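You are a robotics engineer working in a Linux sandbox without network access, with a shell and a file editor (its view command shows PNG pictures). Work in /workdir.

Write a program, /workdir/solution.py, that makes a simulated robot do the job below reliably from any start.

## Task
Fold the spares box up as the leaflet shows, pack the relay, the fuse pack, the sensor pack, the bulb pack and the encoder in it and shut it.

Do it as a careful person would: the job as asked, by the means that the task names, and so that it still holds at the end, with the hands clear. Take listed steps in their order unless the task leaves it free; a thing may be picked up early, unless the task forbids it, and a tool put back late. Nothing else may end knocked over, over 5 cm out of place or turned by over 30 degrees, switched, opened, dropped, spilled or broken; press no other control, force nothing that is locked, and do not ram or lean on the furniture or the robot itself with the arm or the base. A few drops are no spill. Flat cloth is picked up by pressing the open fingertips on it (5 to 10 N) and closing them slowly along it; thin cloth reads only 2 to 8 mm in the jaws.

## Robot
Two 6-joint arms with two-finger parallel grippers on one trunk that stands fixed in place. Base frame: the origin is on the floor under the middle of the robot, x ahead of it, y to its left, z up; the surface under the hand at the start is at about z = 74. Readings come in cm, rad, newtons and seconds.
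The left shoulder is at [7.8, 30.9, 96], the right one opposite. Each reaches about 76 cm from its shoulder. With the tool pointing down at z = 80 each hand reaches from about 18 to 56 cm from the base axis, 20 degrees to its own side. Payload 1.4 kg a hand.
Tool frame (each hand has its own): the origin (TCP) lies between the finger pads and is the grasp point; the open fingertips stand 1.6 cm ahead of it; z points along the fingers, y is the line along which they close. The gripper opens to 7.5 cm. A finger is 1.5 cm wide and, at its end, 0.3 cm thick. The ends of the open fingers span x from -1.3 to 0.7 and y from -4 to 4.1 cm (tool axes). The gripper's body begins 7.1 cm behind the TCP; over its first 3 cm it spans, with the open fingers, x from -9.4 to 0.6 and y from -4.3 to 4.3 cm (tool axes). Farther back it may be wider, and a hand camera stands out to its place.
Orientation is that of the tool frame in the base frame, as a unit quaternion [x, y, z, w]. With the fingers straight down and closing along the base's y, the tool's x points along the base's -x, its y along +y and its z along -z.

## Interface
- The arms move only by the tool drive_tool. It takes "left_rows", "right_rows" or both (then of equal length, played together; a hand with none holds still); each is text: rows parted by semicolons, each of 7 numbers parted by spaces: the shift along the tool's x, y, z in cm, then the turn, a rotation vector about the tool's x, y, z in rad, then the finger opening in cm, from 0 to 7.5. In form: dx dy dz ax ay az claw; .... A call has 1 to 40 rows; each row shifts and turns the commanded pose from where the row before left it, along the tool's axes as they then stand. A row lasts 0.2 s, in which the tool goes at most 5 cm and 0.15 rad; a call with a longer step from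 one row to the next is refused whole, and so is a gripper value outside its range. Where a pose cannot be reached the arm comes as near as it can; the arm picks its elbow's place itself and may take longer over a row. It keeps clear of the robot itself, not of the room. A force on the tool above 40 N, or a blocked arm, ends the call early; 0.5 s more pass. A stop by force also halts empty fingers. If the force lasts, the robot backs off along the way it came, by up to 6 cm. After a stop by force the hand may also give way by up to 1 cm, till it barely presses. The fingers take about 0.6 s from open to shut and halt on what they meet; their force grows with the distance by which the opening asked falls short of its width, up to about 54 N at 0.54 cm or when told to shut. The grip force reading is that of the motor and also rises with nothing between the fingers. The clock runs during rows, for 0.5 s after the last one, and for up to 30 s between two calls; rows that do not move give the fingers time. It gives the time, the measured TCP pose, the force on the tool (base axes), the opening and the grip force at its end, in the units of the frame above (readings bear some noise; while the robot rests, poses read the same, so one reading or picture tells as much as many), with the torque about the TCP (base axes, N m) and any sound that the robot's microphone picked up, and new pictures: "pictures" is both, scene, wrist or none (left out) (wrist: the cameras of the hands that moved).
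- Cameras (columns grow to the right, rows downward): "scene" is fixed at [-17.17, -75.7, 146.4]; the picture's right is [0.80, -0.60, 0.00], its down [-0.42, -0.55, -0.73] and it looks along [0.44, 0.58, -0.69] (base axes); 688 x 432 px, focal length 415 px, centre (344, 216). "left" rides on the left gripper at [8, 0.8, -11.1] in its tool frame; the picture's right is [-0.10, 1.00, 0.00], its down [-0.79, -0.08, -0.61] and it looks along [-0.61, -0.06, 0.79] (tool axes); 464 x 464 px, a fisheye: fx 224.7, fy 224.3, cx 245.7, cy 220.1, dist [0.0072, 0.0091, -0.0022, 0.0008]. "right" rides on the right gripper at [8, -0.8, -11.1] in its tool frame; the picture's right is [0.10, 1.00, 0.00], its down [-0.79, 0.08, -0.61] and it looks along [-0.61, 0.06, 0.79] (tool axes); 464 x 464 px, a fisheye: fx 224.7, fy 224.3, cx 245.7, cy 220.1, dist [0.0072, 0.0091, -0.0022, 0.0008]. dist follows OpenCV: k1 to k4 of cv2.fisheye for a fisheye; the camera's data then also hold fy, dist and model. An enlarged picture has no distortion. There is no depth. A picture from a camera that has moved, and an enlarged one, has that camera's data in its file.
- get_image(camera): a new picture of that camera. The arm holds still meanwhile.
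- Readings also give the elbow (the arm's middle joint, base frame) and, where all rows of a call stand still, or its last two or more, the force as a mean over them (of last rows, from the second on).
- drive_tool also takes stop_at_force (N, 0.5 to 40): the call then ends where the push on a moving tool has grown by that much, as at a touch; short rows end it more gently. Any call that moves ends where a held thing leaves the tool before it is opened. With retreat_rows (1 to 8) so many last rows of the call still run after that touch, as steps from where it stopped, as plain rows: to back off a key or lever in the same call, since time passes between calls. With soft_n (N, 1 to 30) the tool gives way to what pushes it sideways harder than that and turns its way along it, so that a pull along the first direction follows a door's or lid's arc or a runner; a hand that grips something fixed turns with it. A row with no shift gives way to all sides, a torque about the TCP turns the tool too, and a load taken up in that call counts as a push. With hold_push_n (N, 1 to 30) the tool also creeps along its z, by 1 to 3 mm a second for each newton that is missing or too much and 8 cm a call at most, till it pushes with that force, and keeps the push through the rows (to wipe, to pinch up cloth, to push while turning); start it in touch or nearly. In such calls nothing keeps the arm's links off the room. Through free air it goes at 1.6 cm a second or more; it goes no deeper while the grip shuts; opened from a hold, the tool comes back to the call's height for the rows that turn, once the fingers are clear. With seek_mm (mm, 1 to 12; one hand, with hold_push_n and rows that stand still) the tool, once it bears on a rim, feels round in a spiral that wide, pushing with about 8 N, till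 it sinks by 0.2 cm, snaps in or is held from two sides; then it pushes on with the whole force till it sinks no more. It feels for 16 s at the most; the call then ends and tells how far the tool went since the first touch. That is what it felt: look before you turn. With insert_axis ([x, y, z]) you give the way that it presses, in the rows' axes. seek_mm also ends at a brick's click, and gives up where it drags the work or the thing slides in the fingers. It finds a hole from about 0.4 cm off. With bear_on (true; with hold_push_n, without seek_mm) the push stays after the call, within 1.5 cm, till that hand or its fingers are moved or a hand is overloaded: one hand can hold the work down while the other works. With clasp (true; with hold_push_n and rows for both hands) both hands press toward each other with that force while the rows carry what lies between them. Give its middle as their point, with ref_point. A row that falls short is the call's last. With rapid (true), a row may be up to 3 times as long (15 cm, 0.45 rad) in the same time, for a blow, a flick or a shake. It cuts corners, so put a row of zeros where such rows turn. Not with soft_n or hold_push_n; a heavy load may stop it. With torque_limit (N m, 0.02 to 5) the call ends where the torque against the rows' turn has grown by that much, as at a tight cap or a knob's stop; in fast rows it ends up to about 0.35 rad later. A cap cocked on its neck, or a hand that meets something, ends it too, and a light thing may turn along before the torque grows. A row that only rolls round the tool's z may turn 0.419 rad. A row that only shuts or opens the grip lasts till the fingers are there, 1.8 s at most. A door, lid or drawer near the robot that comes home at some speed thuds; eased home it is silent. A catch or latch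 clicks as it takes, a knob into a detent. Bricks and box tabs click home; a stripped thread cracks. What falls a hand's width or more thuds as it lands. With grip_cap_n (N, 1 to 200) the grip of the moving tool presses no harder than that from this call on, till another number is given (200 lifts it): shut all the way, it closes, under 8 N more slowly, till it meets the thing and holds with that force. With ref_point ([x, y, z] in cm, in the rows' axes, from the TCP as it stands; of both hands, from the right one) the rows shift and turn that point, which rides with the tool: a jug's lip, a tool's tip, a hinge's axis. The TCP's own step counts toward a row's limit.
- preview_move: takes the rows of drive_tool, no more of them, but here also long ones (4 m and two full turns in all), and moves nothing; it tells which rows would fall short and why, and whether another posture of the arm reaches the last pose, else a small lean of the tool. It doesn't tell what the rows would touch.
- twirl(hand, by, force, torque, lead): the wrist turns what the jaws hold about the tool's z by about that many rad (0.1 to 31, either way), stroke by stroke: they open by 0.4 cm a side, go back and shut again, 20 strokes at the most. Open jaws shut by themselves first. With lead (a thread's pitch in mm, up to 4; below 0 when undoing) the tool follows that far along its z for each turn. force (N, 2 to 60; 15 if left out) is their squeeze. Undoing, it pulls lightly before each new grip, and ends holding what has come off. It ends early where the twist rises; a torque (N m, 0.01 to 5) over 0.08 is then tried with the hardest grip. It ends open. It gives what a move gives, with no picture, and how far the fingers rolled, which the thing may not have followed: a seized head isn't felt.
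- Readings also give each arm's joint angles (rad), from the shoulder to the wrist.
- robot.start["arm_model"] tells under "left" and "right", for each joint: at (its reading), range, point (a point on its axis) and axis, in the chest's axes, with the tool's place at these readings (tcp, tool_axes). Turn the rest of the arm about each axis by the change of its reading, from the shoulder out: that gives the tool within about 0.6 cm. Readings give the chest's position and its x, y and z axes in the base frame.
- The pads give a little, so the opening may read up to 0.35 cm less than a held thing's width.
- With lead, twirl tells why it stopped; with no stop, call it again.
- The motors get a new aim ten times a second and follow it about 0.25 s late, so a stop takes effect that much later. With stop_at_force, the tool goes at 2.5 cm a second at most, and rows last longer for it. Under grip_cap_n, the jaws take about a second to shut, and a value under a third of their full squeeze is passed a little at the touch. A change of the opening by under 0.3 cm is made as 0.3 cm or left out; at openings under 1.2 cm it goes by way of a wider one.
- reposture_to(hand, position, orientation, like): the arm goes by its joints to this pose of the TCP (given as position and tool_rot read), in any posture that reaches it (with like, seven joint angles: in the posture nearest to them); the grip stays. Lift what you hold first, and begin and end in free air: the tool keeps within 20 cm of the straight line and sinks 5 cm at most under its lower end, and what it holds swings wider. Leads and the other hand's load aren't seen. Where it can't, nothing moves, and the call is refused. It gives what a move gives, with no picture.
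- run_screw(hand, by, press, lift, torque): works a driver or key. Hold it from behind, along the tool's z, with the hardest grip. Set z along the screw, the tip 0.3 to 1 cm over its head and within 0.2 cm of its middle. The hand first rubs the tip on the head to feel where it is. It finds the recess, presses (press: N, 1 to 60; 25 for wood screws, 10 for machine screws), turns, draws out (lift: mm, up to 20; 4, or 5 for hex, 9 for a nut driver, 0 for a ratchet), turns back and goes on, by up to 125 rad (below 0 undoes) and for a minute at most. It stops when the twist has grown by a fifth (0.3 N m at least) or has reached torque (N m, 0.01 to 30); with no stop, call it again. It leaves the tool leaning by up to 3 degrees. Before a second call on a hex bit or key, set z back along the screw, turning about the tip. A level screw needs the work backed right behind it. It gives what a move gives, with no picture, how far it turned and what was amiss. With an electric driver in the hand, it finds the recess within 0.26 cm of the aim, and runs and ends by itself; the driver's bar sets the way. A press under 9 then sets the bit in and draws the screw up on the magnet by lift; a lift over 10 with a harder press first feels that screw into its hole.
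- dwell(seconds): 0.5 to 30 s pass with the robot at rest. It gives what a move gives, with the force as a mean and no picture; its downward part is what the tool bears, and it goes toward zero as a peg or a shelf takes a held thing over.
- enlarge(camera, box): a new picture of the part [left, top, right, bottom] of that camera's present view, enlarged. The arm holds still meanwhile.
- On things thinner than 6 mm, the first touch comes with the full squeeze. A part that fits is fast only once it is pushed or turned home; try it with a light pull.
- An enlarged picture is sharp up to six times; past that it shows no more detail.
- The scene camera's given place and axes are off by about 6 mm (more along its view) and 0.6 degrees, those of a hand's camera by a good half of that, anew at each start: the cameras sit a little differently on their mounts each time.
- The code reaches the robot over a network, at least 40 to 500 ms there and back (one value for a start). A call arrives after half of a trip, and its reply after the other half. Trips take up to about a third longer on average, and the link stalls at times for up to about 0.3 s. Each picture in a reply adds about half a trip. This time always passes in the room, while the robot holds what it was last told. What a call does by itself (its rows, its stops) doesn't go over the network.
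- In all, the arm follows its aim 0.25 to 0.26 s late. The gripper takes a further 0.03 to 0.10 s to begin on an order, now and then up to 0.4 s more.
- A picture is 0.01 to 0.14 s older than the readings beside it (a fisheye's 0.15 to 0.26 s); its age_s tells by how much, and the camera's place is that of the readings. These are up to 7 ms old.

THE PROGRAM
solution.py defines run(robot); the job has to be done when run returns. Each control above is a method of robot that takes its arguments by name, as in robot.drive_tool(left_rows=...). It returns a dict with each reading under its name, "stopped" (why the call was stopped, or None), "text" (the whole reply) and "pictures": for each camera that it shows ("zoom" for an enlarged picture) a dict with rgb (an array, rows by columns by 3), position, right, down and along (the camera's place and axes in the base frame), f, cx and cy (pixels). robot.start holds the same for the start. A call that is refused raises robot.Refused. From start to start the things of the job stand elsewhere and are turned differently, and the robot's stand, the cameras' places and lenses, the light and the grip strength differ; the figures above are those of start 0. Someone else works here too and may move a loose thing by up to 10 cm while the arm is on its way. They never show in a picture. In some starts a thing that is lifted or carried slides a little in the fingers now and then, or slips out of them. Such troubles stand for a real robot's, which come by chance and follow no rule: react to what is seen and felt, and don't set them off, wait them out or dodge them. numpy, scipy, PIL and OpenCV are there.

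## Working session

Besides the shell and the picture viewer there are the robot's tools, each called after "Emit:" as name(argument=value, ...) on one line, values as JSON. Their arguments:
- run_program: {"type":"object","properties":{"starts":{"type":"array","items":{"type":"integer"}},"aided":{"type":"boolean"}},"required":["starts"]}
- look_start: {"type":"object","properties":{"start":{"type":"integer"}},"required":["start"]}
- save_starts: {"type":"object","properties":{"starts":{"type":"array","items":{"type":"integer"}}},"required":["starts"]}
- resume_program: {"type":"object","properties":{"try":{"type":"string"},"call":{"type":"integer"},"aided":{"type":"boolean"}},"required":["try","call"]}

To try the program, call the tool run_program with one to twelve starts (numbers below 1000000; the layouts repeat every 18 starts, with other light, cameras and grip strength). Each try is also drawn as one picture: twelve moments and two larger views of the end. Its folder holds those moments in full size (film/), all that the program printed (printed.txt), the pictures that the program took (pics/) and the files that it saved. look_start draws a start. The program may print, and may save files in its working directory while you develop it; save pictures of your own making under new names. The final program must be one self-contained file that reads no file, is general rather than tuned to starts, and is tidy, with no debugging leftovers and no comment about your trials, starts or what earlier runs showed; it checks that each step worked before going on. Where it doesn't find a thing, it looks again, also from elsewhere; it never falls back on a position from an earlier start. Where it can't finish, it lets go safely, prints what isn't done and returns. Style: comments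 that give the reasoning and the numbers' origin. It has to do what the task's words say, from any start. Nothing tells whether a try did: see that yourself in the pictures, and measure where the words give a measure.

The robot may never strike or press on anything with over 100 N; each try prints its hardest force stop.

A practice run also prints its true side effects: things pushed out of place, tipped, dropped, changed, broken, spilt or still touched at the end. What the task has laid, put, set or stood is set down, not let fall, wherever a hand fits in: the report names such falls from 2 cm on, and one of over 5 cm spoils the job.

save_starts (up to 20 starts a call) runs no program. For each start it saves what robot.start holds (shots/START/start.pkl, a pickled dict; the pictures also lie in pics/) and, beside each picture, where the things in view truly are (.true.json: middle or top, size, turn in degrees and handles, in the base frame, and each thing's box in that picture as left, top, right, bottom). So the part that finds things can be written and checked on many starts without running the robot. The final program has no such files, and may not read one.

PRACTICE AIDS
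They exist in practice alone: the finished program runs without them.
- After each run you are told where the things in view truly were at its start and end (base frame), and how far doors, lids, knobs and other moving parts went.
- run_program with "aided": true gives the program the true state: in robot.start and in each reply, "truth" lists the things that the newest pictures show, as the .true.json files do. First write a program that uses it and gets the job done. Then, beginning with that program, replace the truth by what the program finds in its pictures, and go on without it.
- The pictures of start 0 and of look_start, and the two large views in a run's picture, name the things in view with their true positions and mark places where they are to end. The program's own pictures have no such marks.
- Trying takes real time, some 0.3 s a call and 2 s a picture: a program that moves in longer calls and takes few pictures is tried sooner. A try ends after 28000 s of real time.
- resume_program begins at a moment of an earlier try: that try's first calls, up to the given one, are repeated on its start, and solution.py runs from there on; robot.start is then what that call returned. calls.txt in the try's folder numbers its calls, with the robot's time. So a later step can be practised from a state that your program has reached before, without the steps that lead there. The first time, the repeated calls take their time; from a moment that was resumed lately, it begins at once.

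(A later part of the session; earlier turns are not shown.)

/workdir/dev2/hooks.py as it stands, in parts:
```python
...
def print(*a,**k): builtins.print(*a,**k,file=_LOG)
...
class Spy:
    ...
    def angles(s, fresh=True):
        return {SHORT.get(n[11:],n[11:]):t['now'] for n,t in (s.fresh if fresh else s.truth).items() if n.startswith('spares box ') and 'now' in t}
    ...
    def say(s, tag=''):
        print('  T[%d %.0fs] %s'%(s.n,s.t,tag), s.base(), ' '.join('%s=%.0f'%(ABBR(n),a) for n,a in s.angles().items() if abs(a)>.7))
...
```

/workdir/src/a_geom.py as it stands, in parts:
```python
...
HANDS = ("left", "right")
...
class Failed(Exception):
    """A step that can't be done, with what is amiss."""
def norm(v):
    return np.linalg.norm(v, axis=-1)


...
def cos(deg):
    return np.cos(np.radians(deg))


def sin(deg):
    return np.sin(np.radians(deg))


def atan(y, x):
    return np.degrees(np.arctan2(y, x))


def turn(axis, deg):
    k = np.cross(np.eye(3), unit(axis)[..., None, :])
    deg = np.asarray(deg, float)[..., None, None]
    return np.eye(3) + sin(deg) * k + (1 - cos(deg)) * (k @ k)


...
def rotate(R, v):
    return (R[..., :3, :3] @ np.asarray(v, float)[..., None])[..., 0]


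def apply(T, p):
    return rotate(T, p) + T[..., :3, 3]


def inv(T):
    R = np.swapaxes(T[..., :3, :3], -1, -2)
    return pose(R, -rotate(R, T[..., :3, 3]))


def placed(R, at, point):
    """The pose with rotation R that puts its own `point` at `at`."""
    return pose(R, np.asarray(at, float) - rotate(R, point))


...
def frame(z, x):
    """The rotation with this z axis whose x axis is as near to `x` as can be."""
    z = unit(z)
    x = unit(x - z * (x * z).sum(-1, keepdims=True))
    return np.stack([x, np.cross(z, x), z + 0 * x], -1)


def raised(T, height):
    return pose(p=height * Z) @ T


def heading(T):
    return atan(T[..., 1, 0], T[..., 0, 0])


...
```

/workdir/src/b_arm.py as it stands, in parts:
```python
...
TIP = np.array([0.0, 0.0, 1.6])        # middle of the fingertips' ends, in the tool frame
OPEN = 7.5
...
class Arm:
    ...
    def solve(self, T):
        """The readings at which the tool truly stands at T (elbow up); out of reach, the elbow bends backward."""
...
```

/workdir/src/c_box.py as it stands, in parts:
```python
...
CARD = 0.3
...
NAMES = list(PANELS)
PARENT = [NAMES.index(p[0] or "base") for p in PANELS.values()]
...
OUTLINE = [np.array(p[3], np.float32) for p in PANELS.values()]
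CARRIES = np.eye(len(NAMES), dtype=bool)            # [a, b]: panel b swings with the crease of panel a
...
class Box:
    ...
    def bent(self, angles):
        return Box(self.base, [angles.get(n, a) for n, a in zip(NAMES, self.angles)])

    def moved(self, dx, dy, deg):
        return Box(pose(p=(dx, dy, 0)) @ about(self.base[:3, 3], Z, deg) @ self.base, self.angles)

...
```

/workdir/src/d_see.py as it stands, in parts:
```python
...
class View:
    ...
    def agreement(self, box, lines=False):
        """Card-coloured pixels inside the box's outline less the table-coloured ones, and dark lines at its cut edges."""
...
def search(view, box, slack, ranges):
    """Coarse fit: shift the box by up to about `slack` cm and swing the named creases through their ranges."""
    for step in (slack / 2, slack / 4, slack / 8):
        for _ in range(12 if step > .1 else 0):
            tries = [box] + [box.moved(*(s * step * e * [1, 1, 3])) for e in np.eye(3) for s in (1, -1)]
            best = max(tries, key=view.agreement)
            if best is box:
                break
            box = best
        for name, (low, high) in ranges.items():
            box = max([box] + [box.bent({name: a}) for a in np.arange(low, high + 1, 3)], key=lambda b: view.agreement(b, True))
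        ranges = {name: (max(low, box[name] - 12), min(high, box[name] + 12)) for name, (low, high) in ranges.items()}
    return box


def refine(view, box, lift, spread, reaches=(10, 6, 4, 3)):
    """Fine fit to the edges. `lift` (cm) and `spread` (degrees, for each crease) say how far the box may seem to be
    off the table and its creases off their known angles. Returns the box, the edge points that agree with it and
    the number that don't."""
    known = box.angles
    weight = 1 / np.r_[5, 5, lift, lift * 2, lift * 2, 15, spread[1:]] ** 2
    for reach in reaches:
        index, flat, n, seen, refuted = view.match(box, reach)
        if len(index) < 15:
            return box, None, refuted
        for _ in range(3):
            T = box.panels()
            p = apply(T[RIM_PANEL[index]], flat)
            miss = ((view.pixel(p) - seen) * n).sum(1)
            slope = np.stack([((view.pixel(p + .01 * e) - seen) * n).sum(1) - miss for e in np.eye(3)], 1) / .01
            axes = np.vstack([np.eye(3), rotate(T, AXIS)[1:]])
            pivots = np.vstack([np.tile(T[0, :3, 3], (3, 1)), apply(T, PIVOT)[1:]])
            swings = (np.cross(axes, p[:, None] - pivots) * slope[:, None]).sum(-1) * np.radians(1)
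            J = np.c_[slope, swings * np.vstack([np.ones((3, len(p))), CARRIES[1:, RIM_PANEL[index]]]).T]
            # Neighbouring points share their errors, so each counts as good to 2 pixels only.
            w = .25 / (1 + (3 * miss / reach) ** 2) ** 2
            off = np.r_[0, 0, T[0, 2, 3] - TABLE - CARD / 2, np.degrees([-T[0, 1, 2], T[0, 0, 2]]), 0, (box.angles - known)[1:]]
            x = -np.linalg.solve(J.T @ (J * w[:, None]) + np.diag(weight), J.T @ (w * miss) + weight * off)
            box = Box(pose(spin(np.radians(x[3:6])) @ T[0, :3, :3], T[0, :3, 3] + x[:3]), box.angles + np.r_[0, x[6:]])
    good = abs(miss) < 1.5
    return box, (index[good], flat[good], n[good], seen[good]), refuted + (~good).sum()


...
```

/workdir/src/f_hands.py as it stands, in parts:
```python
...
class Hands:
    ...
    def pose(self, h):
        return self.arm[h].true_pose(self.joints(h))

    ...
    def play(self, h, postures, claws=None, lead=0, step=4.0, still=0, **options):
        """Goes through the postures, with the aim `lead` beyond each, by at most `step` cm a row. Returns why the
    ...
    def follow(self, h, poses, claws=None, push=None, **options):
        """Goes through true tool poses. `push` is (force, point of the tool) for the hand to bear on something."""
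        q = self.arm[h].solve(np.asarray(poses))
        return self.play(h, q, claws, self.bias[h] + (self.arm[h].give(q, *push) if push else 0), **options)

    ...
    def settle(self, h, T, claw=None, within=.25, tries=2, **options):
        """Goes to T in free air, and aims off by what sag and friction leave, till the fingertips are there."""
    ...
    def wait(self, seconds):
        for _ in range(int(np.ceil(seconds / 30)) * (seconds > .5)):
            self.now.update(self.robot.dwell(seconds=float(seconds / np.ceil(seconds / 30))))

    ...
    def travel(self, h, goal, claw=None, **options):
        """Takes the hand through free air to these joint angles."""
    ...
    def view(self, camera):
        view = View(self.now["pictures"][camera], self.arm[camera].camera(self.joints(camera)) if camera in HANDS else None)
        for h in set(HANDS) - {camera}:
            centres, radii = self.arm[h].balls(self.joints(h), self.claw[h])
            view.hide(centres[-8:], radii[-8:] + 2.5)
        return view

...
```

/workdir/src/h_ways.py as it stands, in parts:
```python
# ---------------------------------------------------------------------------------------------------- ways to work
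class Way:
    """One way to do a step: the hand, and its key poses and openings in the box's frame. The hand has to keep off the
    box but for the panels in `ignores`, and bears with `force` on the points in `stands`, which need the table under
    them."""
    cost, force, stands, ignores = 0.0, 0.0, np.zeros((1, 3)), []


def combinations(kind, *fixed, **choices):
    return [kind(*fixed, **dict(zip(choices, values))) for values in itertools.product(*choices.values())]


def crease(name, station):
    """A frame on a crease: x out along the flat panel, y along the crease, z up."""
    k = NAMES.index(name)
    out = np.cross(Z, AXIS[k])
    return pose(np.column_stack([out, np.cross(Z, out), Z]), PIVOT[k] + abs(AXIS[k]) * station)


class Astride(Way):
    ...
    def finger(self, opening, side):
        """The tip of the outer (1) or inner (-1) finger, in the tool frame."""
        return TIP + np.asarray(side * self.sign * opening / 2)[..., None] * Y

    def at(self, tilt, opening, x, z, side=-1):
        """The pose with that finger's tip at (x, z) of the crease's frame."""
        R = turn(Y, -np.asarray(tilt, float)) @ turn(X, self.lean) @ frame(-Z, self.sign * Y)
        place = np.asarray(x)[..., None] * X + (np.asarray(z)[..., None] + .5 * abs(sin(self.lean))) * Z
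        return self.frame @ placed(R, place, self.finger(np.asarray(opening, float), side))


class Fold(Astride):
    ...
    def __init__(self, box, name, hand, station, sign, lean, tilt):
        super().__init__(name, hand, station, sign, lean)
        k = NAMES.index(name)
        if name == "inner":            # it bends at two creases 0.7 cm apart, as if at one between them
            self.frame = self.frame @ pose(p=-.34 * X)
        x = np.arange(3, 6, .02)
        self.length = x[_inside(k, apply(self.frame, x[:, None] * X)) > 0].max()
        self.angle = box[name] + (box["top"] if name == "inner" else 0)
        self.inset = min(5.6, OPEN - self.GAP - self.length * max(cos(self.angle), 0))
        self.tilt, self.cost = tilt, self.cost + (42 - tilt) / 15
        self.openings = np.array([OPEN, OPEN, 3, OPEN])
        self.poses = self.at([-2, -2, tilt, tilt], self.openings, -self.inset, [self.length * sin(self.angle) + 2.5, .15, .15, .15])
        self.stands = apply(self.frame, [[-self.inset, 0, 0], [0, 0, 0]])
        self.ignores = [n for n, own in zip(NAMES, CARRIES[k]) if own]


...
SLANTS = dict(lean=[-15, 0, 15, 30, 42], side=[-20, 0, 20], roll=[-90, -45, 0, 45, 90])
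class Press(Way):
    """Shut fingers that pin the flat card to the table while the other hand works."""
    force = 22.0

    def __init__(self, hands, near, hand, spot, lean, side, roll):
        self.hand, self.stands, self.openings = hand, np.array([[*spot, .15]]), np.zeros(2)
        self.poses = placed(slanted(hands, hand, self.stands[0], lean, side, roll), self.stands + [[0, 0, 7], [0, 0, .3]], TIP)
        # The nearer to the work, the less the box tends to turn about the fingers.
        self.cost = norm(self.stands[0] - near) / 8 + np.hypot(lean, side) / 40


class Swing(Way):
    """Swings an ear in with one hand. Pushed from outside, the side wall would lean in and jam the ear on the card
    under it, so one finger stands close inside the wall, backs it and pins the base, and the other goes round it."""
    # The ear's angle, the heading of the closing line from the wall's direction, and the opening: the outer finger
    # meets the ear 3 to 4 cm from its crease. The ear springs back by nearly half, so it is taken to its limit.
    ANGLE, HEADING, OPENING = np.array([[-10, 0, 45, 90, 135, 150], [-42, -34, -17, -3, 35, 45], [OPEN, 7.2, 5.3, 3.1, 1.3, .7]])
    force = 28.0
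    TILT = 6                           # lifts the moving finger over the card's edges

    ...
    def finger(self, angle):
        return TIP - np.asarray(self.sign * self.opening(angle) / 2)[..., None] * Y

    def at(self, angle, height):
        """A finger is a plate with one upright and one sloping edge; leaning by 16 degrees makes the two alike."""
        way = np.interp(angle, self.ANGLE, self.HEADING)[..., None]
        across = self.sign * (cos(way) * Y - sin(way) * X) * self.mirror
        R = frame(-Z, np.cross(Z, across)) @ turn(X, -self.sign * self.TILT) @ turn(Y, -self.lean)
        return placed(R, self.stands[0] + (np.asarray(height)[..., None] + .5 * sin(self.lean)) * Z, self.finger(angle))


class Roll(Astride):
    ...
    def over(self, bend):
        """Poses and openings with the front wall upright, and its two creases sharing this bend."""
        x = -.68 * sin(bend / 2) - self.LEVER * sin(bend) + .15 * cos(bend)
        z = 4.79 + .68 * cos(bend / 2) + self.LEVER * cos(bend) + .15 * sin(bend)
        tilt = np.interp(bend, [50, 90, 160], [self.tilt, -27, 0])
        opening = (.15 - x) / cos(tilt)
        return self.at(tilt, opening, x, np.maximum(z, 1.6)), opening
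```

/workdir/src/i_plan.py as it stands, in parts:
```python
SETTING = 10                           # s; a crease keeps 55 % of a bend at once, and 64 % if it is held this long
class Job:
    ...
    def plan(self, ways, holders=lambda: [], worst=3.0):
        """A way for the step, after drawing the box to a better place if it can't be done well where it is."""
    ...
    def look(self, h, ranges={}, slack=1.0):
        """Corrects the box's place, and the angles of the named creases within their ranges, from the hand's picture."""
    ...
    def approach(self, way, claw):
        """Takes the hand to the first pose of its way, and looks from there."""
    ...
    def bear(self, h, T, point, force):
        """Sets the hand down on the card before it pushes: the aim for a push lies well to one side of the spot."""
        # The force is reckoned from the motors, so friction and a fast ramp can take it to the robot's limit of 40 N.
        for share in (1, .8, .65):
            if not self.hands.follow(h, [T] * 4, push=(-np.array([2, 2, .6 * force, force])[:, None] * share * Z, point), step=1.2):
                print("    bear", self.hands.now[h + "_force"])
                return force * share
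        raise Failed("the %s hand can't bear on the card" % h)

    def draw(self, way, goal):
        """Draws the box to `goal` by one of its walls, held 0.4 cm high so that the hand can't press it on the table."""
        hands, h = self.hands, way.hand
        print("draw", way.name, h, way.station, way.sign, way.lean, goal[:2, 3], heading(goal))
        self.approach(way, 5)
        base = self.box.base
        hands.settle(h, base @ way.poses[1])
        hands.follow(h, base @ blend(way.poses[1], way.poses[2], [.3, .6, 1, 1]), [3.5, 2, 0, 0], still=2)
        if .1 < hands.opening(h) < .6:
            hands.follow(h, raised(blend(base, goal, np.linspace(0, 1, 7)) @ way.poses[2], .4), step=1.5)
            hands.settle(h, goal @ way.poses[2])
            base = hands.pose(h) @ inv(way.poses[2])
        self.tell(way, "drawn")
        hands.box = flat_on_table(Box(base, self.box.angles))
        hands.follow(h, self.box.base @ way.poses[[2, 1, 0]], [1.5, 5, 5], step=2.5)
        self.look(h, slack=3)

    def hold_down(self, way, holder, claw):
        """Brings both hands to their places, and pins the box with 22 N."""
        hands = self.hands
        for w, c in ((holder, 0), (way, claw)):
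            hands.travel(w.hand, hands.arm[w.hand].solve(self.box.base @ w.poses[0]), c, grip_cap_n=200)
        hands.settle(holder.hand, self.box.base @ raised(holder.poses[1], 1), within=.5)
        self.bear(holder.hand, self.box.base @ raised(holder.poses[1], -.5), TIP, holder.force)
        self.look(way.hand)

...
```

```bash
cd /workdir && mkdir -p old && cp -r src old/src1 && python3 - <<'EOF'
p='src/h_ways.py';s=open(p).read()
s=s[:s.index('class Swing(Way):')]
s=s.replace('''        if name == "inner":            # it bends at two creases 0.7 cm apart, as if at one between them
            self.frame = self.frame @ pose(p=-.34 * X)
''','')
s=s.replace('''box[name] + (box["top"] if name == "inner" else 0)''','box[name]')
s=s.replace('''    force = 22.0

    def __init__(self, hands, near, hand, spot, lean, side, roll):
        self.hand, self.stands, self.openings = hand, np.array([[*spot, .15]]), np.zeros(2)
''','''
    def __init__(self, hands, near, force, hand, spot, lean, side, roll):
        self.hand, self.force, self.stands, self.openings = hand, force, np.array([spot]), np.zeros(2)
        self.ignores = FRONT if spot[2] > 1 else []
''')
s=s.replace('''class Way:''','''FRONT = ["front", "top", "inner", "right tab", "left tab"]


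class Way:''')
s+='''class Poke(Way):
    """Shut fingers push an ear round while the other hand holds the box. They lean back so that only their tips
    touch it, low down: a push at its top would tip the side wall in and jam the ear on the card under it, or later
    bend the wall out. `facing` is the angle from the push to the tool's x at first; the hand follows a share of the turn."""
    RADIUS, HEIGHT = 4.3, 1.7
    END = TIP - .3 * X                 # the middle of the shut fingers' end, which is 1.5 by 0.6 cm

    def __init__(self, name, hand, facing, share):
        self.name, self.hand, self.ignores = name, hand, [name]
        mirror = np.r_[np.sign(OUTLINE[NAMES.index(name)].mean(0)), 1]
        way = lambda deg: (cos(deg)[:, None] * Y - sin(deg)[:, None] * X) * mirror
        self.angles = e = np.arange(-27, 145, 3.0)
        self.ahead, off = way(e + 90), facing + (share - 1) * e
        # Over their last 3.2 cm the fingers widen by 1.3 cm on their backs and by 1.9 cm on the side of the tool's -x.
        lean = 5 + atan(np.hypot(1.3 * sin(off), 1.9 * np.minimum(cos(off), 0)), 3.2)
        R = turn(np.cross(self.ahead, Z), lean) @ frame(-Z, way(e + 90 + off))
        clear = CARD / 2 + np.hypot(.75 * cos(off), .3 * sin(off))
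        self.path = placed(R, [9.85, 7.82, self.HEIGHT] * mirror + self.RADIUS * way(e) - clear[:, None] * self.ahead, self.END)
        self.claws, self.points = 0 * e, np.tile(self.END, (len(e), 1))
        self.pushes = np.interp(e, [-8, 15, 60, 145], [0, 3, 4.5, 7.5])[:, None] * self.ahead
        keys = self.path[np.searchsorted(e, [-27, 0, 30, 63, 100, 144])]
        self.poses = np.concatenate([raised(keys[:1], 6), keys, raised(keys[3:4], 6)])
        self.openings, self.cost = np.zeros(len(self.poses)), lean.mean() / 25


class Lift(Astride):
    """A fingertip presses on the far edge of a flat wall's strip and takes it up by friction, so that the crease keeps
    enough of a bend for a finger to get under it."""
    REACH = {"front": (10.14, 54), "back": (20.3, 80)}      # from the crease to that edge, and the angle to go to
    TILT = -8                          # keeps the inner finger 1 cm over the card

    def __init__(self, name, hand, station, sign, lean):
        super().__init__(name, hand, station, sign, lean)
        reach, top = self.REACH[name]
        a = np.r_[0, 0, 0, np.linspace(0, top, 10)]
        r = reach + np.r_[1.2, .5, 0, np.zeros(10)]
        self.path = self.at(self.TILT, OPEN, r * cos(a), r * sin(a) - .2, 1)
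        out, up = rotate(self.frame, np.c_[cos(a), 0 * a, sin(a)]), rotate(self.frame, np.c_[-sin(a), 0 * a, cos(a)])
        self.pushes = np.r_[-1, -2, -2, 0, np.full(9, 20 / reach)][:, None] * up - np.r_[0, 2, np.full(11, 5.5)][:, None] * out
        away = self.at(self.TILT, OPEN, reach * cos(top / 2) + 3, [reach * sin(top) + 1], 1)
        self.poses = np.concatenate([raised(self.path[:1], 7), self.path[[0, 8, -1]], away])
        self.openings, self.stands = np.full(5, OPEN), apply(self.frame, [[reach + 1, 0, 0], [0, 0, 0]])
        self.ignores = [n for n, own in zip(NAMES, CARRIES[NAMES.index(name)]) if own]


class Over(Astride):
    """A fingertip gets behind a lifted strip, pushes it up till its wall stands, and bends the rest of it over the box:
    the lid, or the inner wall, which the other finger then meets from outside the front wall."""

    def __init__(self, box, name, hand, station, sign, lean, tilt):
        super().__init__(name, hand, station, sign, lean)
        front = name == "front"
        wall, top, lever, last = (4.79, .68, 3.2, 180) if front else (4.84, 0, 13.1, 90)
        radius, edge = wall + top + lever, Lift.REACH[name][0] * np.array([cos(box[name]), sin(box[name])])
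        # The tip begins 2 cm below the strip's edge, which rides on the finger's back till the tip takes over.
        rise = np.arange(np.degrees(np.arcsin(np.clip((edge[1] - 2) / radius, .05, .95))), 90, 3)
        self.angles = bend = np.r_[0 * rise, np.linspace(0, last, 61)]
        up = np.r_[rise, np.full(61, 90)]
        x = wall * cos(up) + top * cos(up + bend / 2) + lever * cos(up + bend) + .3 * sin(up + bend)
        z = wall * sin(up) + top * sin(up + bend / 2) + lever * sin(up + bend) - .3 * cos(up + bend) * (bend < 120)
        tilts = np.interp(bend, [0, 60, 90, 160] if front else [0, 30, 60, 90], [tilt, -42, -30, 0] if front else [tilt, tilt, -20, -10])
        # The outer fingertip comes to the front wall from outside, at least 1 cm below its top.
        claws = np.maximum((.15 - x) / cos(tilts), (z - 3.8) / sin(np.maximum(-tilts, 1)))
        self.claws = front * np.clip(claws, 0, np.interp(up, [60, 90], [0, OPEN]))
        self.path, self.points = self.at(tilts, self.claws, x, np.maximum(z, 1.6 * (bend > 0))), self.finger(self.claws, -1)
        self.ahead = rotate(self.frame, np.c_[-sin(up + bend), 0 * x, cos(up + bend)])
        if front:
            inward, down = np.interp(bend, [0, 15, 45, 90, 135, 180], [[2, 8, 7, 4, 3, 5], [0, 1, 5, 9, 6, 2]][0]), np.interp(bend, [0, 15, 45, 90, 135, 180], [0, 1, 5, 9, 6, 2])
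            self.pushes = rotate(self.frame, -np.c_[inward, 0 * x, down])
        else:
            self.pushes = 1.8 * self.ahead
        self.bent = len(rise)
        entry = self.at(tilt, 0, max(edge[0], x[0]) + 2, np.array([edge[1] + 3, z[0]]))
        keys = np.r_[0, self.bent // 2, self.bent + np.array([0, 15, 30, 45, 60])]
        self.poses, self.openings = np.concatenate([entry, self.path[keys]]), np.r_[0, 0, self.claws[keys]]
        self.ignores = [n for n in NAMES if front and n in FRONT or not front]
        self.cost += (50 + tilt) / 20
'''
open(p,'w').write(s)

p='src/i_plan.py';s=open(p).read()
s=s[:s.index('    def hold_down(self')]
s=s.replace('''                print("    bear", self.hands.now[h + "_force"])\n''','')
s=s.replace('''        print("draw", way.name, h, way.station, way.sign, way.lean, goal[:2, 3], heading(goal))''','''        print("draw", way.name, h, way.station, way.sign, way.lean, goal[:2, 3], "%.0f" % heading(goal))  # dbg''')
s=s.replace('''        self.tell(way, "drawn")\n''','')
s+='''    def both(self, ways, near, spots, force=22):
        """Plans a step for two hands, brings them to their places, and pins the box at one of the spots."""
        hands = self.hands
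        found = self.plan(ways, lambda: combinations(Press, hands, near, force, hand=HANDS, spot=spots, **SLANTS))
        if not found:
            raise Failed("no way to get both hands to the " + ways()[0].name)
        way, holder = found
        print(type(way).__name__, way.name, way.hand, "cost %.1f" % way.cost, "holder", holder.stands[0], "%.1f" % holder.cost)  # dbg
        for w in (holder, way):
            hands.travel(w.hand, hands.arm[w.hand].solve(self.box.base @ w.poses[0]), w.openings[0], grip_cap_n=200)
        hands.settle(holder.hand, self.box.base @ raised(holder.poses[1], 1), within=.4)
        self.bear(holder.hand, self.box.base @ raised(holder.poses[1], -.5), TIP, holder.force)
        self.look(way.hand)
        return way, holder

    def let_go(self, holder):
        self.hands.follow(holder.hand, self.box.base @ holder.poses[::-1], step=3)

    def shove(self, way, first, last, stride, most, **options):
        """Pushes along the way's path against a crease. The arm yields by about 1 cm for every 2 N, so it goes by
        strides, and after each the push is corrected by what the fingertip lags. Returns how far the tip has got."""
        hands, h, base = self.hands, way.hand, self.box.base
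        tips = apply(base @ way.path, way.points)
        goal, reached, extra = first, first, 0.0
        for _ in range(3 * (last - first) // stride + 4):
            part = np.r_[goal + 3:min(reached + stride, last):3, max(goal, min(reached + stride, last))]
            goal = part[-1]
            push = rotate(base, way.pushes[part] + extra * way.ahead[part])
            if hands.follow(h, base @ way.path[part], way.claws[part], (push, way.points[part]), step=1.5, **options):
                return None
            tip = apply(hands.pose(h), way.points[goal])
            lag = (tips[goal] - tip) @ rotate(base, way.ahead[goal])
            reached, extra = max(reached, norm(tips[:goal + 1] - tip).argmin()), np.clip(extra + 1.2 * lag, -5, most)
            print("    goal %.0f at %.0f lag %.1f off" % (way.angles[goal], way.angles[reached], lag), (tip - tips[goal]) @ base[:3, :3], "extra %.1f op %.1f g%.0f" % (extra, hands.opening(h), hands.now[h + "_gripper_force"]), end="")  # dbg
            hands.robot.say()  # dbg
            if goal == last and lag < .3:
                break
        return reached

    # ------------------------------------------------------------------------------------------------ folding
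    def pin(self, way, tilt, opening, claw=None, force=26, on=-1, **options):
        """Tilts and closes the hand while its inner finger pins the card where it is."""
        tilt, opening = np.broadcast_arrays(np.atleast_1d(tilt), opening)
        # With both tips down the push is shared; it passes to the inner one as the outer one rises.
        point = way.finger(opening, np.interp(tilt, [-2, 3], [-.6, -1]) + on + 1)
        return self.hands.follow(way.hand, self.box.base @ way.at(tilt, opening, -way.inset, -.4), opening if claw is None else claw,
                                 (-force * Z, point), step=1.2, **options)

    def fold_once(self, way, last):
        hands, h, L, d, angle = self.hands, way.hand, way.length, way.inset, way.angle
        self.approach(way, OPEN)
        hands.settle(h, self.box.base @ way.at(-2, OPEN, -d, 1), within=.15)
        level = -2 if angle < 10 else 0
        self.bear(h, self.box.base @ way.at(level, OPEN, -d, -.4), way.finger(OPEN, -.6), 26)
        if angle < SLIDES:
            touch = d + L * cos(angle)
            self.pin(way, level, touch + .1, still=1)
            self.pin(way, level, touch, touch - 1, still=3, grip_cap_n=CAP)
            d = np.clip(hands.opening(h) + .1 - L * cos(angle), d - .6, d + .6)
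            a = np.arange(angle + 4, 100, 4)
            x, z, up = L * cos(a) + d, L * sin(a) - .15, L * sin(angle) - .15
            opening = np.sqrt(x * x + z * z - up * up)
            tilt = atan(z, x) - atan(up, opening)
            keep = (tilt < way.tilt) & (a < 75)
            tilt, opening = tilt[keep], opening[keep]
            stopped = self.pin(way, tilt, opening, opening - .9, force=24)
            hands.wait(3 * (not stopped))
        else:
            reach = min(L - 1.3, (d * sin(way.tilt) - .1) / sin(140 - way.tilt))
            a = np.linspace(80, last, 10)
            r = np.interp(a, [80, 130], [1, reach])
            x, z = r * cos(a) + .3 * sin(a) + d, r * sin(a) - .3 * cos(a) - .15
            level = np.arange(OPEN, d + .9, -.5)
            tilt, opening = np.minimum(np.r_[0 * level, atan(z, x)], way.tilt), np.r_[level, np.maximum(np.hypot(x, z), 1.3)]
            stopped = self.pin(way, tilt, opening, on=np.interp(np.r_[0 * level, a], [135, 165], [-1, -.55]), grip_cap_n=15, still=1)
            hands.wait(SETTING * (not stopped))
        # Open with a light hold on the card, and draw back along the fingers.
        M = inv(self.box.base @ way.frame) @ hands.pose(h)
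        tilt = atan(M[0, 2], -M[2, 2])
        if stopped:
            hands.play(h, hands.aim[h], OPEN, still=2)
        else:
            self.pin(way, tilt, np.linspace(hands.opening(h), OPEN, 4)[1:], force=10)
        out = self.box.base @ way.at(tilt, OPEN, -way.inset, .15) @ pose(p=-3 * Z)
        hover = self.box.base @ way.at([tilt / 2, -2], OPEN, -way.inset, [7, 7.5])
        hands.follow(h, [out, *hover], OPEN)
        self.look(h, {way.name: (0, 114)}, 3 if stopped else 1.5)

    def fold(self, name, enough, last):
        stations = [19, 21, 23, 25] if "wing" in name else [-5, -2.5, 0, 2.5, 5]
        for _ in range(6):
            if self.box[name] >= enough:
                break
            found = self.plan(lambda: combinations(Fold, self.box, name, hand=HANDS, station=stations, sign=[1, -1],
                                                   lean=[-30, -15, 0, 15, 30], tilt=[42, 35, 28]))
            if not found:
                return
            way = found[0]
            print("Fold", name, way.hand, way.station, way.sign, way.lean, way.tilt, 'inset %.2f' % way.inset)  # dbg
            self.fold_once(way, last)

    def poke(self, name):
        hands = self.hands
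        corner = 8 * np.r_[np.sign(OUTLINE[NAMES.index(name)].mean(0)), 0]
        way, holder = self.both(lambda: combinations(Poke, name, hand=HANDS, facing=range(-150, 181, 30), share=[1, .66, .33, 0]),
                                corner / 3, [(x, y, .15) for x in (-4, 0, 4) for y in (-4, 0, 4)])
        h, base = way.hand, self.box.base
        hands.settle(h, base @ way.path[0])
        if self.shove(way, 0, len(way.path) - 1, 12, 8, pictures="wrist"):
            hands.wait(SETTING)
        back = np.flatnonzero(way.angles >= 63)[::-3]
        hands.follow(h, base @ way.path[back], push=(rotate(base, way.pushes[back]) * np.linspace(.6, 0, len(back))[:, None], way.END), step=2)
        hands.follow(h, base @ way.poses[-1])
        self.look(h, {name: (0, 111), NAMES[PARENT[NAMES.index(name)]]: (66, 93)})
        self.let_go(holder)

    # ------------------------------------------------------------------------------------------------ front and lid
    def holding(self, name):
        """Where the other hand holds the box down for the front or the back: the best spot, all spots, and the force."""
        if name == "front":
            return Y, [(x, y, .15) for x in (-3, 0, 3) for y in (1, 3)], 24
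        return 4.9 * Z - 7.8 * Y, [(x, -7.82, 4.95) for x in (-6, -3, 0, 3, 6)], 12

    def lift(self, name):
        hands = self.hands
        way, holder = self.both(lambda: combinations(Lift, name, hand=HANDS, station=[-2, 0, 2], sign=[1, -1], lean=[-30, -15, 0, 15, 30]),
                                *self.holding(name))
        h, base = way.hand, self.box.base
        hands.settle(h, base @ raised(way.path[0], .8), within=.2)
        hands.follow(h, base @ way.path[:4], push=(rotate(base, way.pushes[:4]), way.finger(OPEN, 1)), step=1, pictures="wrist")  # dbg
        self.tell(way, "edge")  # dbg
        if not hands.follow(h, base @ way.path[4:], push=(rotate(base, way.pushes[4:]), way.finger(OPEN, 1)), step=1, pictures="wrist"):
            self.tell(way, "lifted")  # dbg
            hands.wait(4)
        hands.follow(h, base @ way.poses[[3, 4]], step=2)
        self.look(h, {name: (0, 60)})
        self.let_go(holder)

    def push_up(self, name):
        hands = self.hands
        way, holder = self.both(lambda: combinations(Over, self.box, name, hand=HANDS, station=[-2, 0, 2], sign=[1, -1],
                                                     lean=[-30, -15, 0, 15, 30], tilt=[-50, -42, -34]), *self.holding(name))
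        h, base, rise = way.hand, self.box.base, slice(0, way.bent + 1, 3)
        hands.settle(h, base @ way.poses[1], within=.3)
        hands.follow(h, base @ way.path[rise], way.claws[rise], (2 * rotate(base, way.ahead[rise]), TIP), step=1.5, pictures="both")
        self.tell(way, "up")  # dbg
        return way, holder

    def roll(self):
        hands = self.hands
        way, holder = self.push_up("front")
        h, base = way.hand, self.box.base
        reached = self.shove(way, way.bent, len(way.path) - 1, 7, 12, pictures="both")
        if reached and way.angles[reached] > 150:
            hands.follow(h, base @ way.path[-1], 0, (3 * base[:3, 1], TIP), still=3, pictures="both")
            self.tell(way, "pinched")  # dbg
            for tilt in (6, -6, 0):
                hands.follow(h, base @ way.at(tilt, 0, -.34, 1.2), 0, (3 * base[:3, 1] - 8 * Z, TIP), still=1, pictures="both")
                self.tell(way, "rocked")  # dbg
        hands.follow(h, hands.pose(h), 5, still=3)
        hands.follow(h, raised(hands.pose(h), 8), pictures="both")
        self.tell(way, "free")  # dbg
        hands.box = self.box.bent({n: 90 for n in ("front", "top", "inner", "right side", "left side", "right front ear", "left front ear")})
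        self.let_go(holder)
        self.look(h)

    def shut(self):
        hands = self.hands
        way, holder = self.push_up("back")
        h, base = way.hand, self.box.base
        reached = self.shove(way, way.bent, way.bent + 32, 16, 4, pictures="both")
        self.let_go(holder)
        reached = self.shove(way, way.bent + 32, len(way.path) - 1, 5, 8, pictures="both")
        hands.follow(h, base @ way.path[-1], 0, (-12 * Z, TIP), still=3, pictures="both")
        self.tell(way, "pressed")  # dbg
        hands.wait(SETTING)
        hands.follow(h, raised(base @ way.path[-1], 8), pictures="both")
        self.tell(way, "free")  # dbg


SLIDES, CAP = 27, 12
'''
open(p,'w').write(s)
p='src/d_see.py';s=open(p).read()
old=s[s.index('    for step in (slack / 2'):s.index('def refine(')]
new='''    def swung(box, ranges):
        for name, (low, high) in ranges.items():
            box = max([box] + [box.bent({name: a}) for a in np.arange(low, high + 1, 3)], key=lambda b: view.agreement(b, True))
        return box

    box = swung(box, ranges)
    for step in (slack / 2, slack / 4, slack / 8):
        for _ in range(12 if step > .1 else 0):
            tries = [box] + [box.moved(*(s * step * e * [1, 1, 3])) for e in np.eye(3) for s in (1, -1)]
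            best = max(tries, key=view.agreement)
            if best is box:
                break
            box = best
        box = swung(box, ranges)
        ranges = {name: (max(low, box[name] - 12), min(high, box[name] + 12)) for name, (low, high) in ranges.items()}
    return box


'''
s=s.replace(old,new)
open(p,'w').write(s)
EOF
cat tools/t3.py; cat tools/common.py
```

```text
from common import *
import os;os.chdir('/tmp')
exec(open('/workdir/solution.py').read());print=builtins.print
for s in (6,17,14,4):
    c=pickle.load(open(f'/workdir/runs/017_start{s}/ck_34_survey.pkl','rb'));H=build(c[6]);job=object.__new__(Job);job.hands=H
    def draw(way,goal): print('  draw',way.name,way.hand,way.station,way.sign,way.lean,goal[:2,3]-H.box.base[:2,3],wrapped(heading(goal)-heading(H.box.base)));H.box=Box(goal,H.box.angles)
    def once(way): H.box=H.box.bent({way.name:78})
    def hold(way,holder,c): raise StopIteration
    job.draw=draw;job.fold_once=once;job.hold_down=hold
    for name in ('right side','left side','right side'):
        t0=time.time();print(s,name,job.fold(name,70),'%.1f'%(time.time()-t0))
    for name in ('right back ear','left back ear','left front ear','right front ear'):
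        t0=time.time()
        try: job.swing_ear(name)
        except StopIteration: H.box=H.box.bent({name:78})
        except Failed as e: print(e)
        print('%.1f'%(time.time()-t0))
    t0=time.time();print(s,'inner',job.fold('inner',70),'%.1f'%(time.time()-t0))
import sys,json,glob,pickle,time,numpy as np,cv2
np.set_printoptions(precision=2,suppress=True,linewidth=200)
def load_src(*names):
    g={}
    for n in names:
        f=glob.glob('/workdir/src/'+n+'*.py')[0]
        exec(compile(open(f).read(),f,'exec'),g)
    return g
def pic(path):
    d=json.load(open(path[:-4]+'.json'));d['rgb']=cv2.imread(path)[...,::-1].copy();return d
def sheet(ims,cols,path,scale=1):
    ims=[cv2.resize(i,None,fx=scale,fy=scale,interpolation=cv2.INTER_AREA) if scale!=1 else i for i in ims]
    h=max(i.shape[0] for i in ims);w=max(i.shape[1] for i in ims)
    W=np.zeros((h*((len(ims)+cols-1)//cols),w*cols,3),np.uint8)
    for k,i in enumerate(ims): W[k//cols*h:k//cols*h+i.shape[0],k%cols*w:k%cols*w+i.shape[1]]=i
    cv2.imwrite(path,W[...,::-1])
def truth0(s):
    T={}
    for c in ['scene','left','right']:
        for t in json.load(open(f'/workdir/shots/{s}/pics/000_{c}.true.json'))['things']: T.setdefault(t['name'],t)
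    return T
def start(s): return pickle.load(open(f'/workdir/shots/{s}/start.pkl','rb'))
```

```bash
cd /workdir; ls; wc -l src/* dev2/*; cat build.sh; cat src/a_geom.py src/b_arm.py
```

```text
build.sh
dev
dev2
old
pics
runs
shots
solution.py
src
start0
tools
  106 src/a_geom.py
  112 src/b_arm.py
  106 src/c_box.py
  199 src/d_see.py
   47 src/e_room.py
  175 src/f_hands.py
   60 src/g_survey.py
  171 src/h_ways.py
  326 src/i_plan.py
   93 dev2/hooks.py
    9 dev2/x1.py
   15 dev2/x2.py
   11 dev2/x3.py
   25 dev2/x4.py
   39 dev2/x5.py
 1494 total
#!/bin/bash
cd /workdir; cat src/*.py "$@" > solution.py; python3 -c "import ast;ast.parse(open('solution.py').read())"
import itertools

import cv2
import numpy as np
from scipy import ndimage
from scipy.optimize import least_squares
from scipy.spatial import cKDTree
from scipy.spatial.transform import Rotation

# ---------------------------------------------------------------------------------------------------- geometry
# Lengths are in cm and angles in degrees, except joint angles (rad). Poses are 4 x 4 matrices, or stacks of them.
X, Y, Z = np.eye(3)
TABLE = 74.0
HANDS = ("left", "right")
OTHER = {"left": "right", "right": "left"}


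class Failed(Exception):
    """A step that can't be done, with what is amiss."""


def norm(v):
    return np.linalg.norm(v, axis=-1)


def unit(v):
    return np.asarray(v, float) / norm(v)[..., None]


def cos(deg):
    return np.cos(np.radians(deg))


def sin(deg):
    return np.sin(np.radians(deg))


def atan(y, x):
    return np.degrees(np.arctan2(y, x))


def turn(axis, deg):
    k = np.cross(np.eye(3), unit(axis)[..., None, :])
    deg = np.asarray(deg, float)[..., None, None]
    return np.eye(3) + sin(deg) * k + (1 - cos(deg)) * (k @ k)


def spin(rotvec):
    return Rotation.from_rotvec(rotvec).as_matrix()


def rotvec(R):
    return Rotation.from_matrix(R).as_rotvec()


def pose(R=np.eye(3), p=np.zeros(3)):
    T = np.zeros(np.broadcast_shapes(np.shape(R)[:-2], np.shape(p)[:-1]) + (4, 4))
    T[..., :3, :3], T[..., :3, 3], T[..., 3, 3] = R, p, 1
    return T


def rotate(R, v):
    return (R[..., :3, :3] @ np.asarray(v, float)[..., None])[..., 0]


def apply(T, p):
    return rotate(T, p) + T[..., :3, 3]


def inv(T):
    R = np.swapaxes(T[..., :3, :3], -1, -2)
    return pose(R, -rotate(R, T[..., :3, 3]))


def placed(R, at, point):
    """The pose with rotation R that puts its own `point` at `at`."""
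    return pose(R, np.asarray(at, float) - rotate(R, point))


def about(point, axis, deg):
    return placed(turn(axis, deg), point, point)


def blend(A, B, t):
    t = np.asarray(t, float)[..., None]
    return pose(A[:3, :3] @ spin(t * rotvec(A[:3, :3].T @ B[:3, :3])), A[:3, 3] + t * (B[:3, 3] - A[:3, 3]))


def frame(z, x):
    """The rotation with this z axis whose x axis is as near to `x` as can be."""
    z = unit(z)
    x = unit(x - z * (x * z).sum(-1, keepdims=True))
    return np.stack([x, np.cross(z, x), z + 0 * x], -1)


def raised(T, height):
    return pose(p=height * Z) @ T


def heading(T):
    return atan(T[..., 1, 0], T[..., 0, 0])


def wrapped(deg):
    return (deg + 180) % 360 - 180


# ---------------------------------------------------------------------------------------------------- the arms
TIP = np.array([0.0, 0.0, 1.6])        # middle of the fingertips' ends, in the tool frame
OPEN = 7.5
# Balls (x, y, z, radius; tool frame) that wrap a finger, with y counted from its pad, and the rest of the hand.
FINGER = np.array([[-.3, .15, .9, .6], [-.7, .5, -.9, 1.1], [-.7, 1, -3.4, 1.3], [-3.2, 1, -3.6, 1.3],
                   [-.8, 1.2, -6, 1.5], [-4.2, 1.2, -5.8, 1.5], [-8, 1.2, -5.6, 1.5]])
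PALM = np.array([[-2, 2, -8.6, 2.7], [-2, -2, -8.6, 2.7], [-6.8, 2, -8.6, 2.7], [-6.8, -2, -8.6, 2.7],
                 [-4.4, 0, -13, 3.2], [-4.4, 0, -17, 3.4], [8.3, 1.2, -11.4, 1.9], [8.3, -1.2, -11.4, 1.9], [3.5, 0, -12.3, 1]])
TIPS = 4                               # the first four balls are the fingers' ends, which are meant to touch things


class Arm:
    """Kinematics of one arm, both as its motors read and, after calibration, as it truly stands."""
    # Upper arm, forearm, wrist link, shoulder offset, the forearm's built-in bend and the TCP as seen from the
    # wrist's cross: all as they follow from the joint axes in robot.start["arm_model"].
    UPPER, FORE, LINK, OFFSET, BEND = 26.4, 25.22, 7.4, 2.0, 0.2403
    TCP = np.array([4.4, 0.0, 16.63])
    # N m per rad of each joint's servo: a push F needs the aim to lie J'F / stiffness beyond the contact.
    STIFFNESS = np.array([80.0, 80, 80, 10, 10, 10])
    # Calibration: joint offsets, sag per cm of the hand's lever, shift and turn of the arm's foot and of the camera.
    # The spreads are what the robot's description allows (2 to 6 degrees at the hand, 3 mm at the camera).
    SPREAD = np.array([.04] * 6 + [0, 3e-4, 3e-4, 1.5e-3, 1e-3, 0] + [.3, .3, .5] + [.005] * 3 + [.35] * 3 + [.007] * 3) + 1e-9

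    def __init__(self, start, hand):
        model = start["arm_model"][hand]
        s = -1.0 if hand == "left" else 1.0
        self.sign, self.zero = np.array([s, 1, 1, 1, -s, s]), np.array([0, 0, 0, 0, np.pi / 2, 0])
        self.foot = np.array([*model["point"][0][:2], model["point"][1][2] + start["chest position"][2]])
        ends = np.array([self.joints(np.array(model["range"])[:, i]) for i in (0, 1)])
        self.low, self.high = ends.min(0), ends.max(0)
        self.mount = inv(self.read_pose(self.joints(start[hand + "_joint angles"]))) @ camera_pose(start["pictures"][hand])
        self.cal = np.zeros(24)

    def joints(self, reading):
        """The six real joints of a reading, whose third entry is always 0."""
        return (np.delete(np.asarray(reading, float), 2) - self.zero) * self.sign

    def chain(self, q):
        """The tool's pose, and a point and the axis of each joint."""
        q = np.moveaxis(np.asarray(q, float), -1, 0)[..., None]
        out, side = np.cos(q[0]) * X + np.sin(q[0]) * Y, np.cos(q[0]) * Y - np.sin(q[0]) * X
        way = lambda a: np.sin(a) * out + np.cos(a) * Z
        shoulder = self.foot + self.OFFSET * out
        elbow = shoulder + self.UPPER * way(q[1])
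        wrist = elbow + self.FORE * way(q[1] + q[2] - self.BEND)
        d, e = way(q[1] + q[2] + q[3]), way(q[1] + q[2] + q[3] + np.pi / 2)
        cross = wrist + self.LINK * d
        z, y = np.cos(q[4]) * d + np.sin(q[4]) * side, np.cos(q[4]) * side - np.sin(q[4]) * d
        R = np.stack([np.cos(q[5]) * e + np.sin(q[5]) * y, np.cos(q[5]) * y - np.sin(q[5]) * e, z], -1)
        return (pose(R, cross + R @ self.TCP), np.stack([self.foot + 0 * z, shoulder, elbow, wrist, cross, cross], -2),
                np.stack([Z + 0 * z, side, side, side, -e, z], -2))

    def read_pose(self, q):
        return self.chain(q)[0]

    def levers(self, q, point):
        """How far a point of the tool moves per rad of each joint."""
        T, points, axes = self.chain(q)
        return np.cross(axes, apply(T, point)[..., None, :] - points)

    def error(self, q):
        return self.cal[:6] + self.cal[6:12] * self.levers(q, PALM[4, :3])[..., 2]

    def shift(self):
        return placed(spin(self.cal[15:18]), self.foot + self.cal[12:15], self.foot)

    def true_pose(self, q):
        return self.shift() @ self.read_pose(q + self.error(q))

    def camera(self, q):
        return self.true_pose(q) @ self.mount @ pose(spin(self.cal[21:]), self.cal[18:21])

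    def solve(self, T):
        """The readings at which the tool truly stands at T (elbow up); out of reach, the elbow bends backward."""
        T = inv(self.shift()) @ T
        x, z = T[..., :3, 0], T[..., :3, 2]
        w = apply(T, -self.TCP) - self.foot
        yaw = np.arctan2(w[..., 1:2], w[..., :1])
        out, side = np.cos(yaw) * X + np.sin(yaw) * Y, np.cos(yaw) * Y - np.sin(yaw) * X
        dot = lambda a, b: (a * b).sum(-1, keepdims=True)
        swing, pitch = np.arcsin(np.clip(dot(z, side), -1, 1)), np.arctan2(dot(z, out), z[..., 2:]) % (2 * np.pi)
        d, e = np.sin(pitch) * out + np.cos(pitch) * Z, np.cos(pitch) * out - np.sin(pitch) * Z
        roll = np.arctan2(dot(x, np.cos(swing) * side - np.sin(swing) * d), dot(x, e))
        k = w - self.LINK * d - self.OFFSET * out
        c = (dot(k, k) - self.UPPER ** 2 - self.FORE ** 2) / (2 * self.UPPER * self.FORE)
        bend = np.where(c < 1, np.arccos(np.clip(c, -1, 1)), 1 - c)
        lift = np.arctan2(dot(k, out), k[..., 2:]) - np.arctan2(self.FORE * np.sin(bend), self.UPPER + self.FORE * np.cos(bend))
        q = np.concatenate([yaw, lift, bend + self.BEND, pitch - lift - bend - self.BEND, swing, roll], -1)
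        return q - self.error(q)

    def room(self, q):
        """Degrees left to the nearest joint stop; an elbow within 15 degrees of straight counts as at its stop."""
        return np.degrees(np.minimum(np.minimum(q - self.low, self.high - q).min(-1), q[..., 2] - self.BEND - .26))

    def give(self, q, force, point):
        """What to add to the aim so that this point of the tool pushes with this force."""
        return (self.levers(q, point) * np.asarray(force)[..., None, :]).sum(-1) / 100 / self.STIFFNESS

    def balls(self, q, opening):
        """Centres and radii of balls that wrap the hand and the arm."""
        T, p, axes = self.chain(q + self.error(q))
        hand = np.vstack([np.stack([FINGER, FINGER * [1, -1, 1, 1]], 1).reshape(-1, 4), PALM])
        apart = np.r_[np.tile([.5, -.5], len(FINGER)), np.zeros(len(PALM))][:, None] * Y
        local = hand[:, :3] + np.asarray(opening, float)[..., None, None] * apart
        shoulder, elbow, wrist, cross = (p[..., i, :] for i in range(1, 5))
        # The motor of the fifth joint stands out 6 cm along that joint's axis.
        arm = [cross + 6.3 * axes[..., 4, :], .4 * cross + .6 * wrist + 3.5 * axes[..., 4, :]]
        arm += [wrist + t * (elbow - wrist) for t in (0, .25, .5, .75, 1)] + [elbow + t * (shoulder - elbow) for t in (.3, .6, .9)]
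        centres = np.concatenate([apply(T[..., None, :, :], local), np.stack(arm, -2)], -2)
        return apply(self.shift(), centres), np.r_[hand[:, 3], 3.7, 3.2, 4, 4, 4, 4, 5, 4, 4, 4]
```

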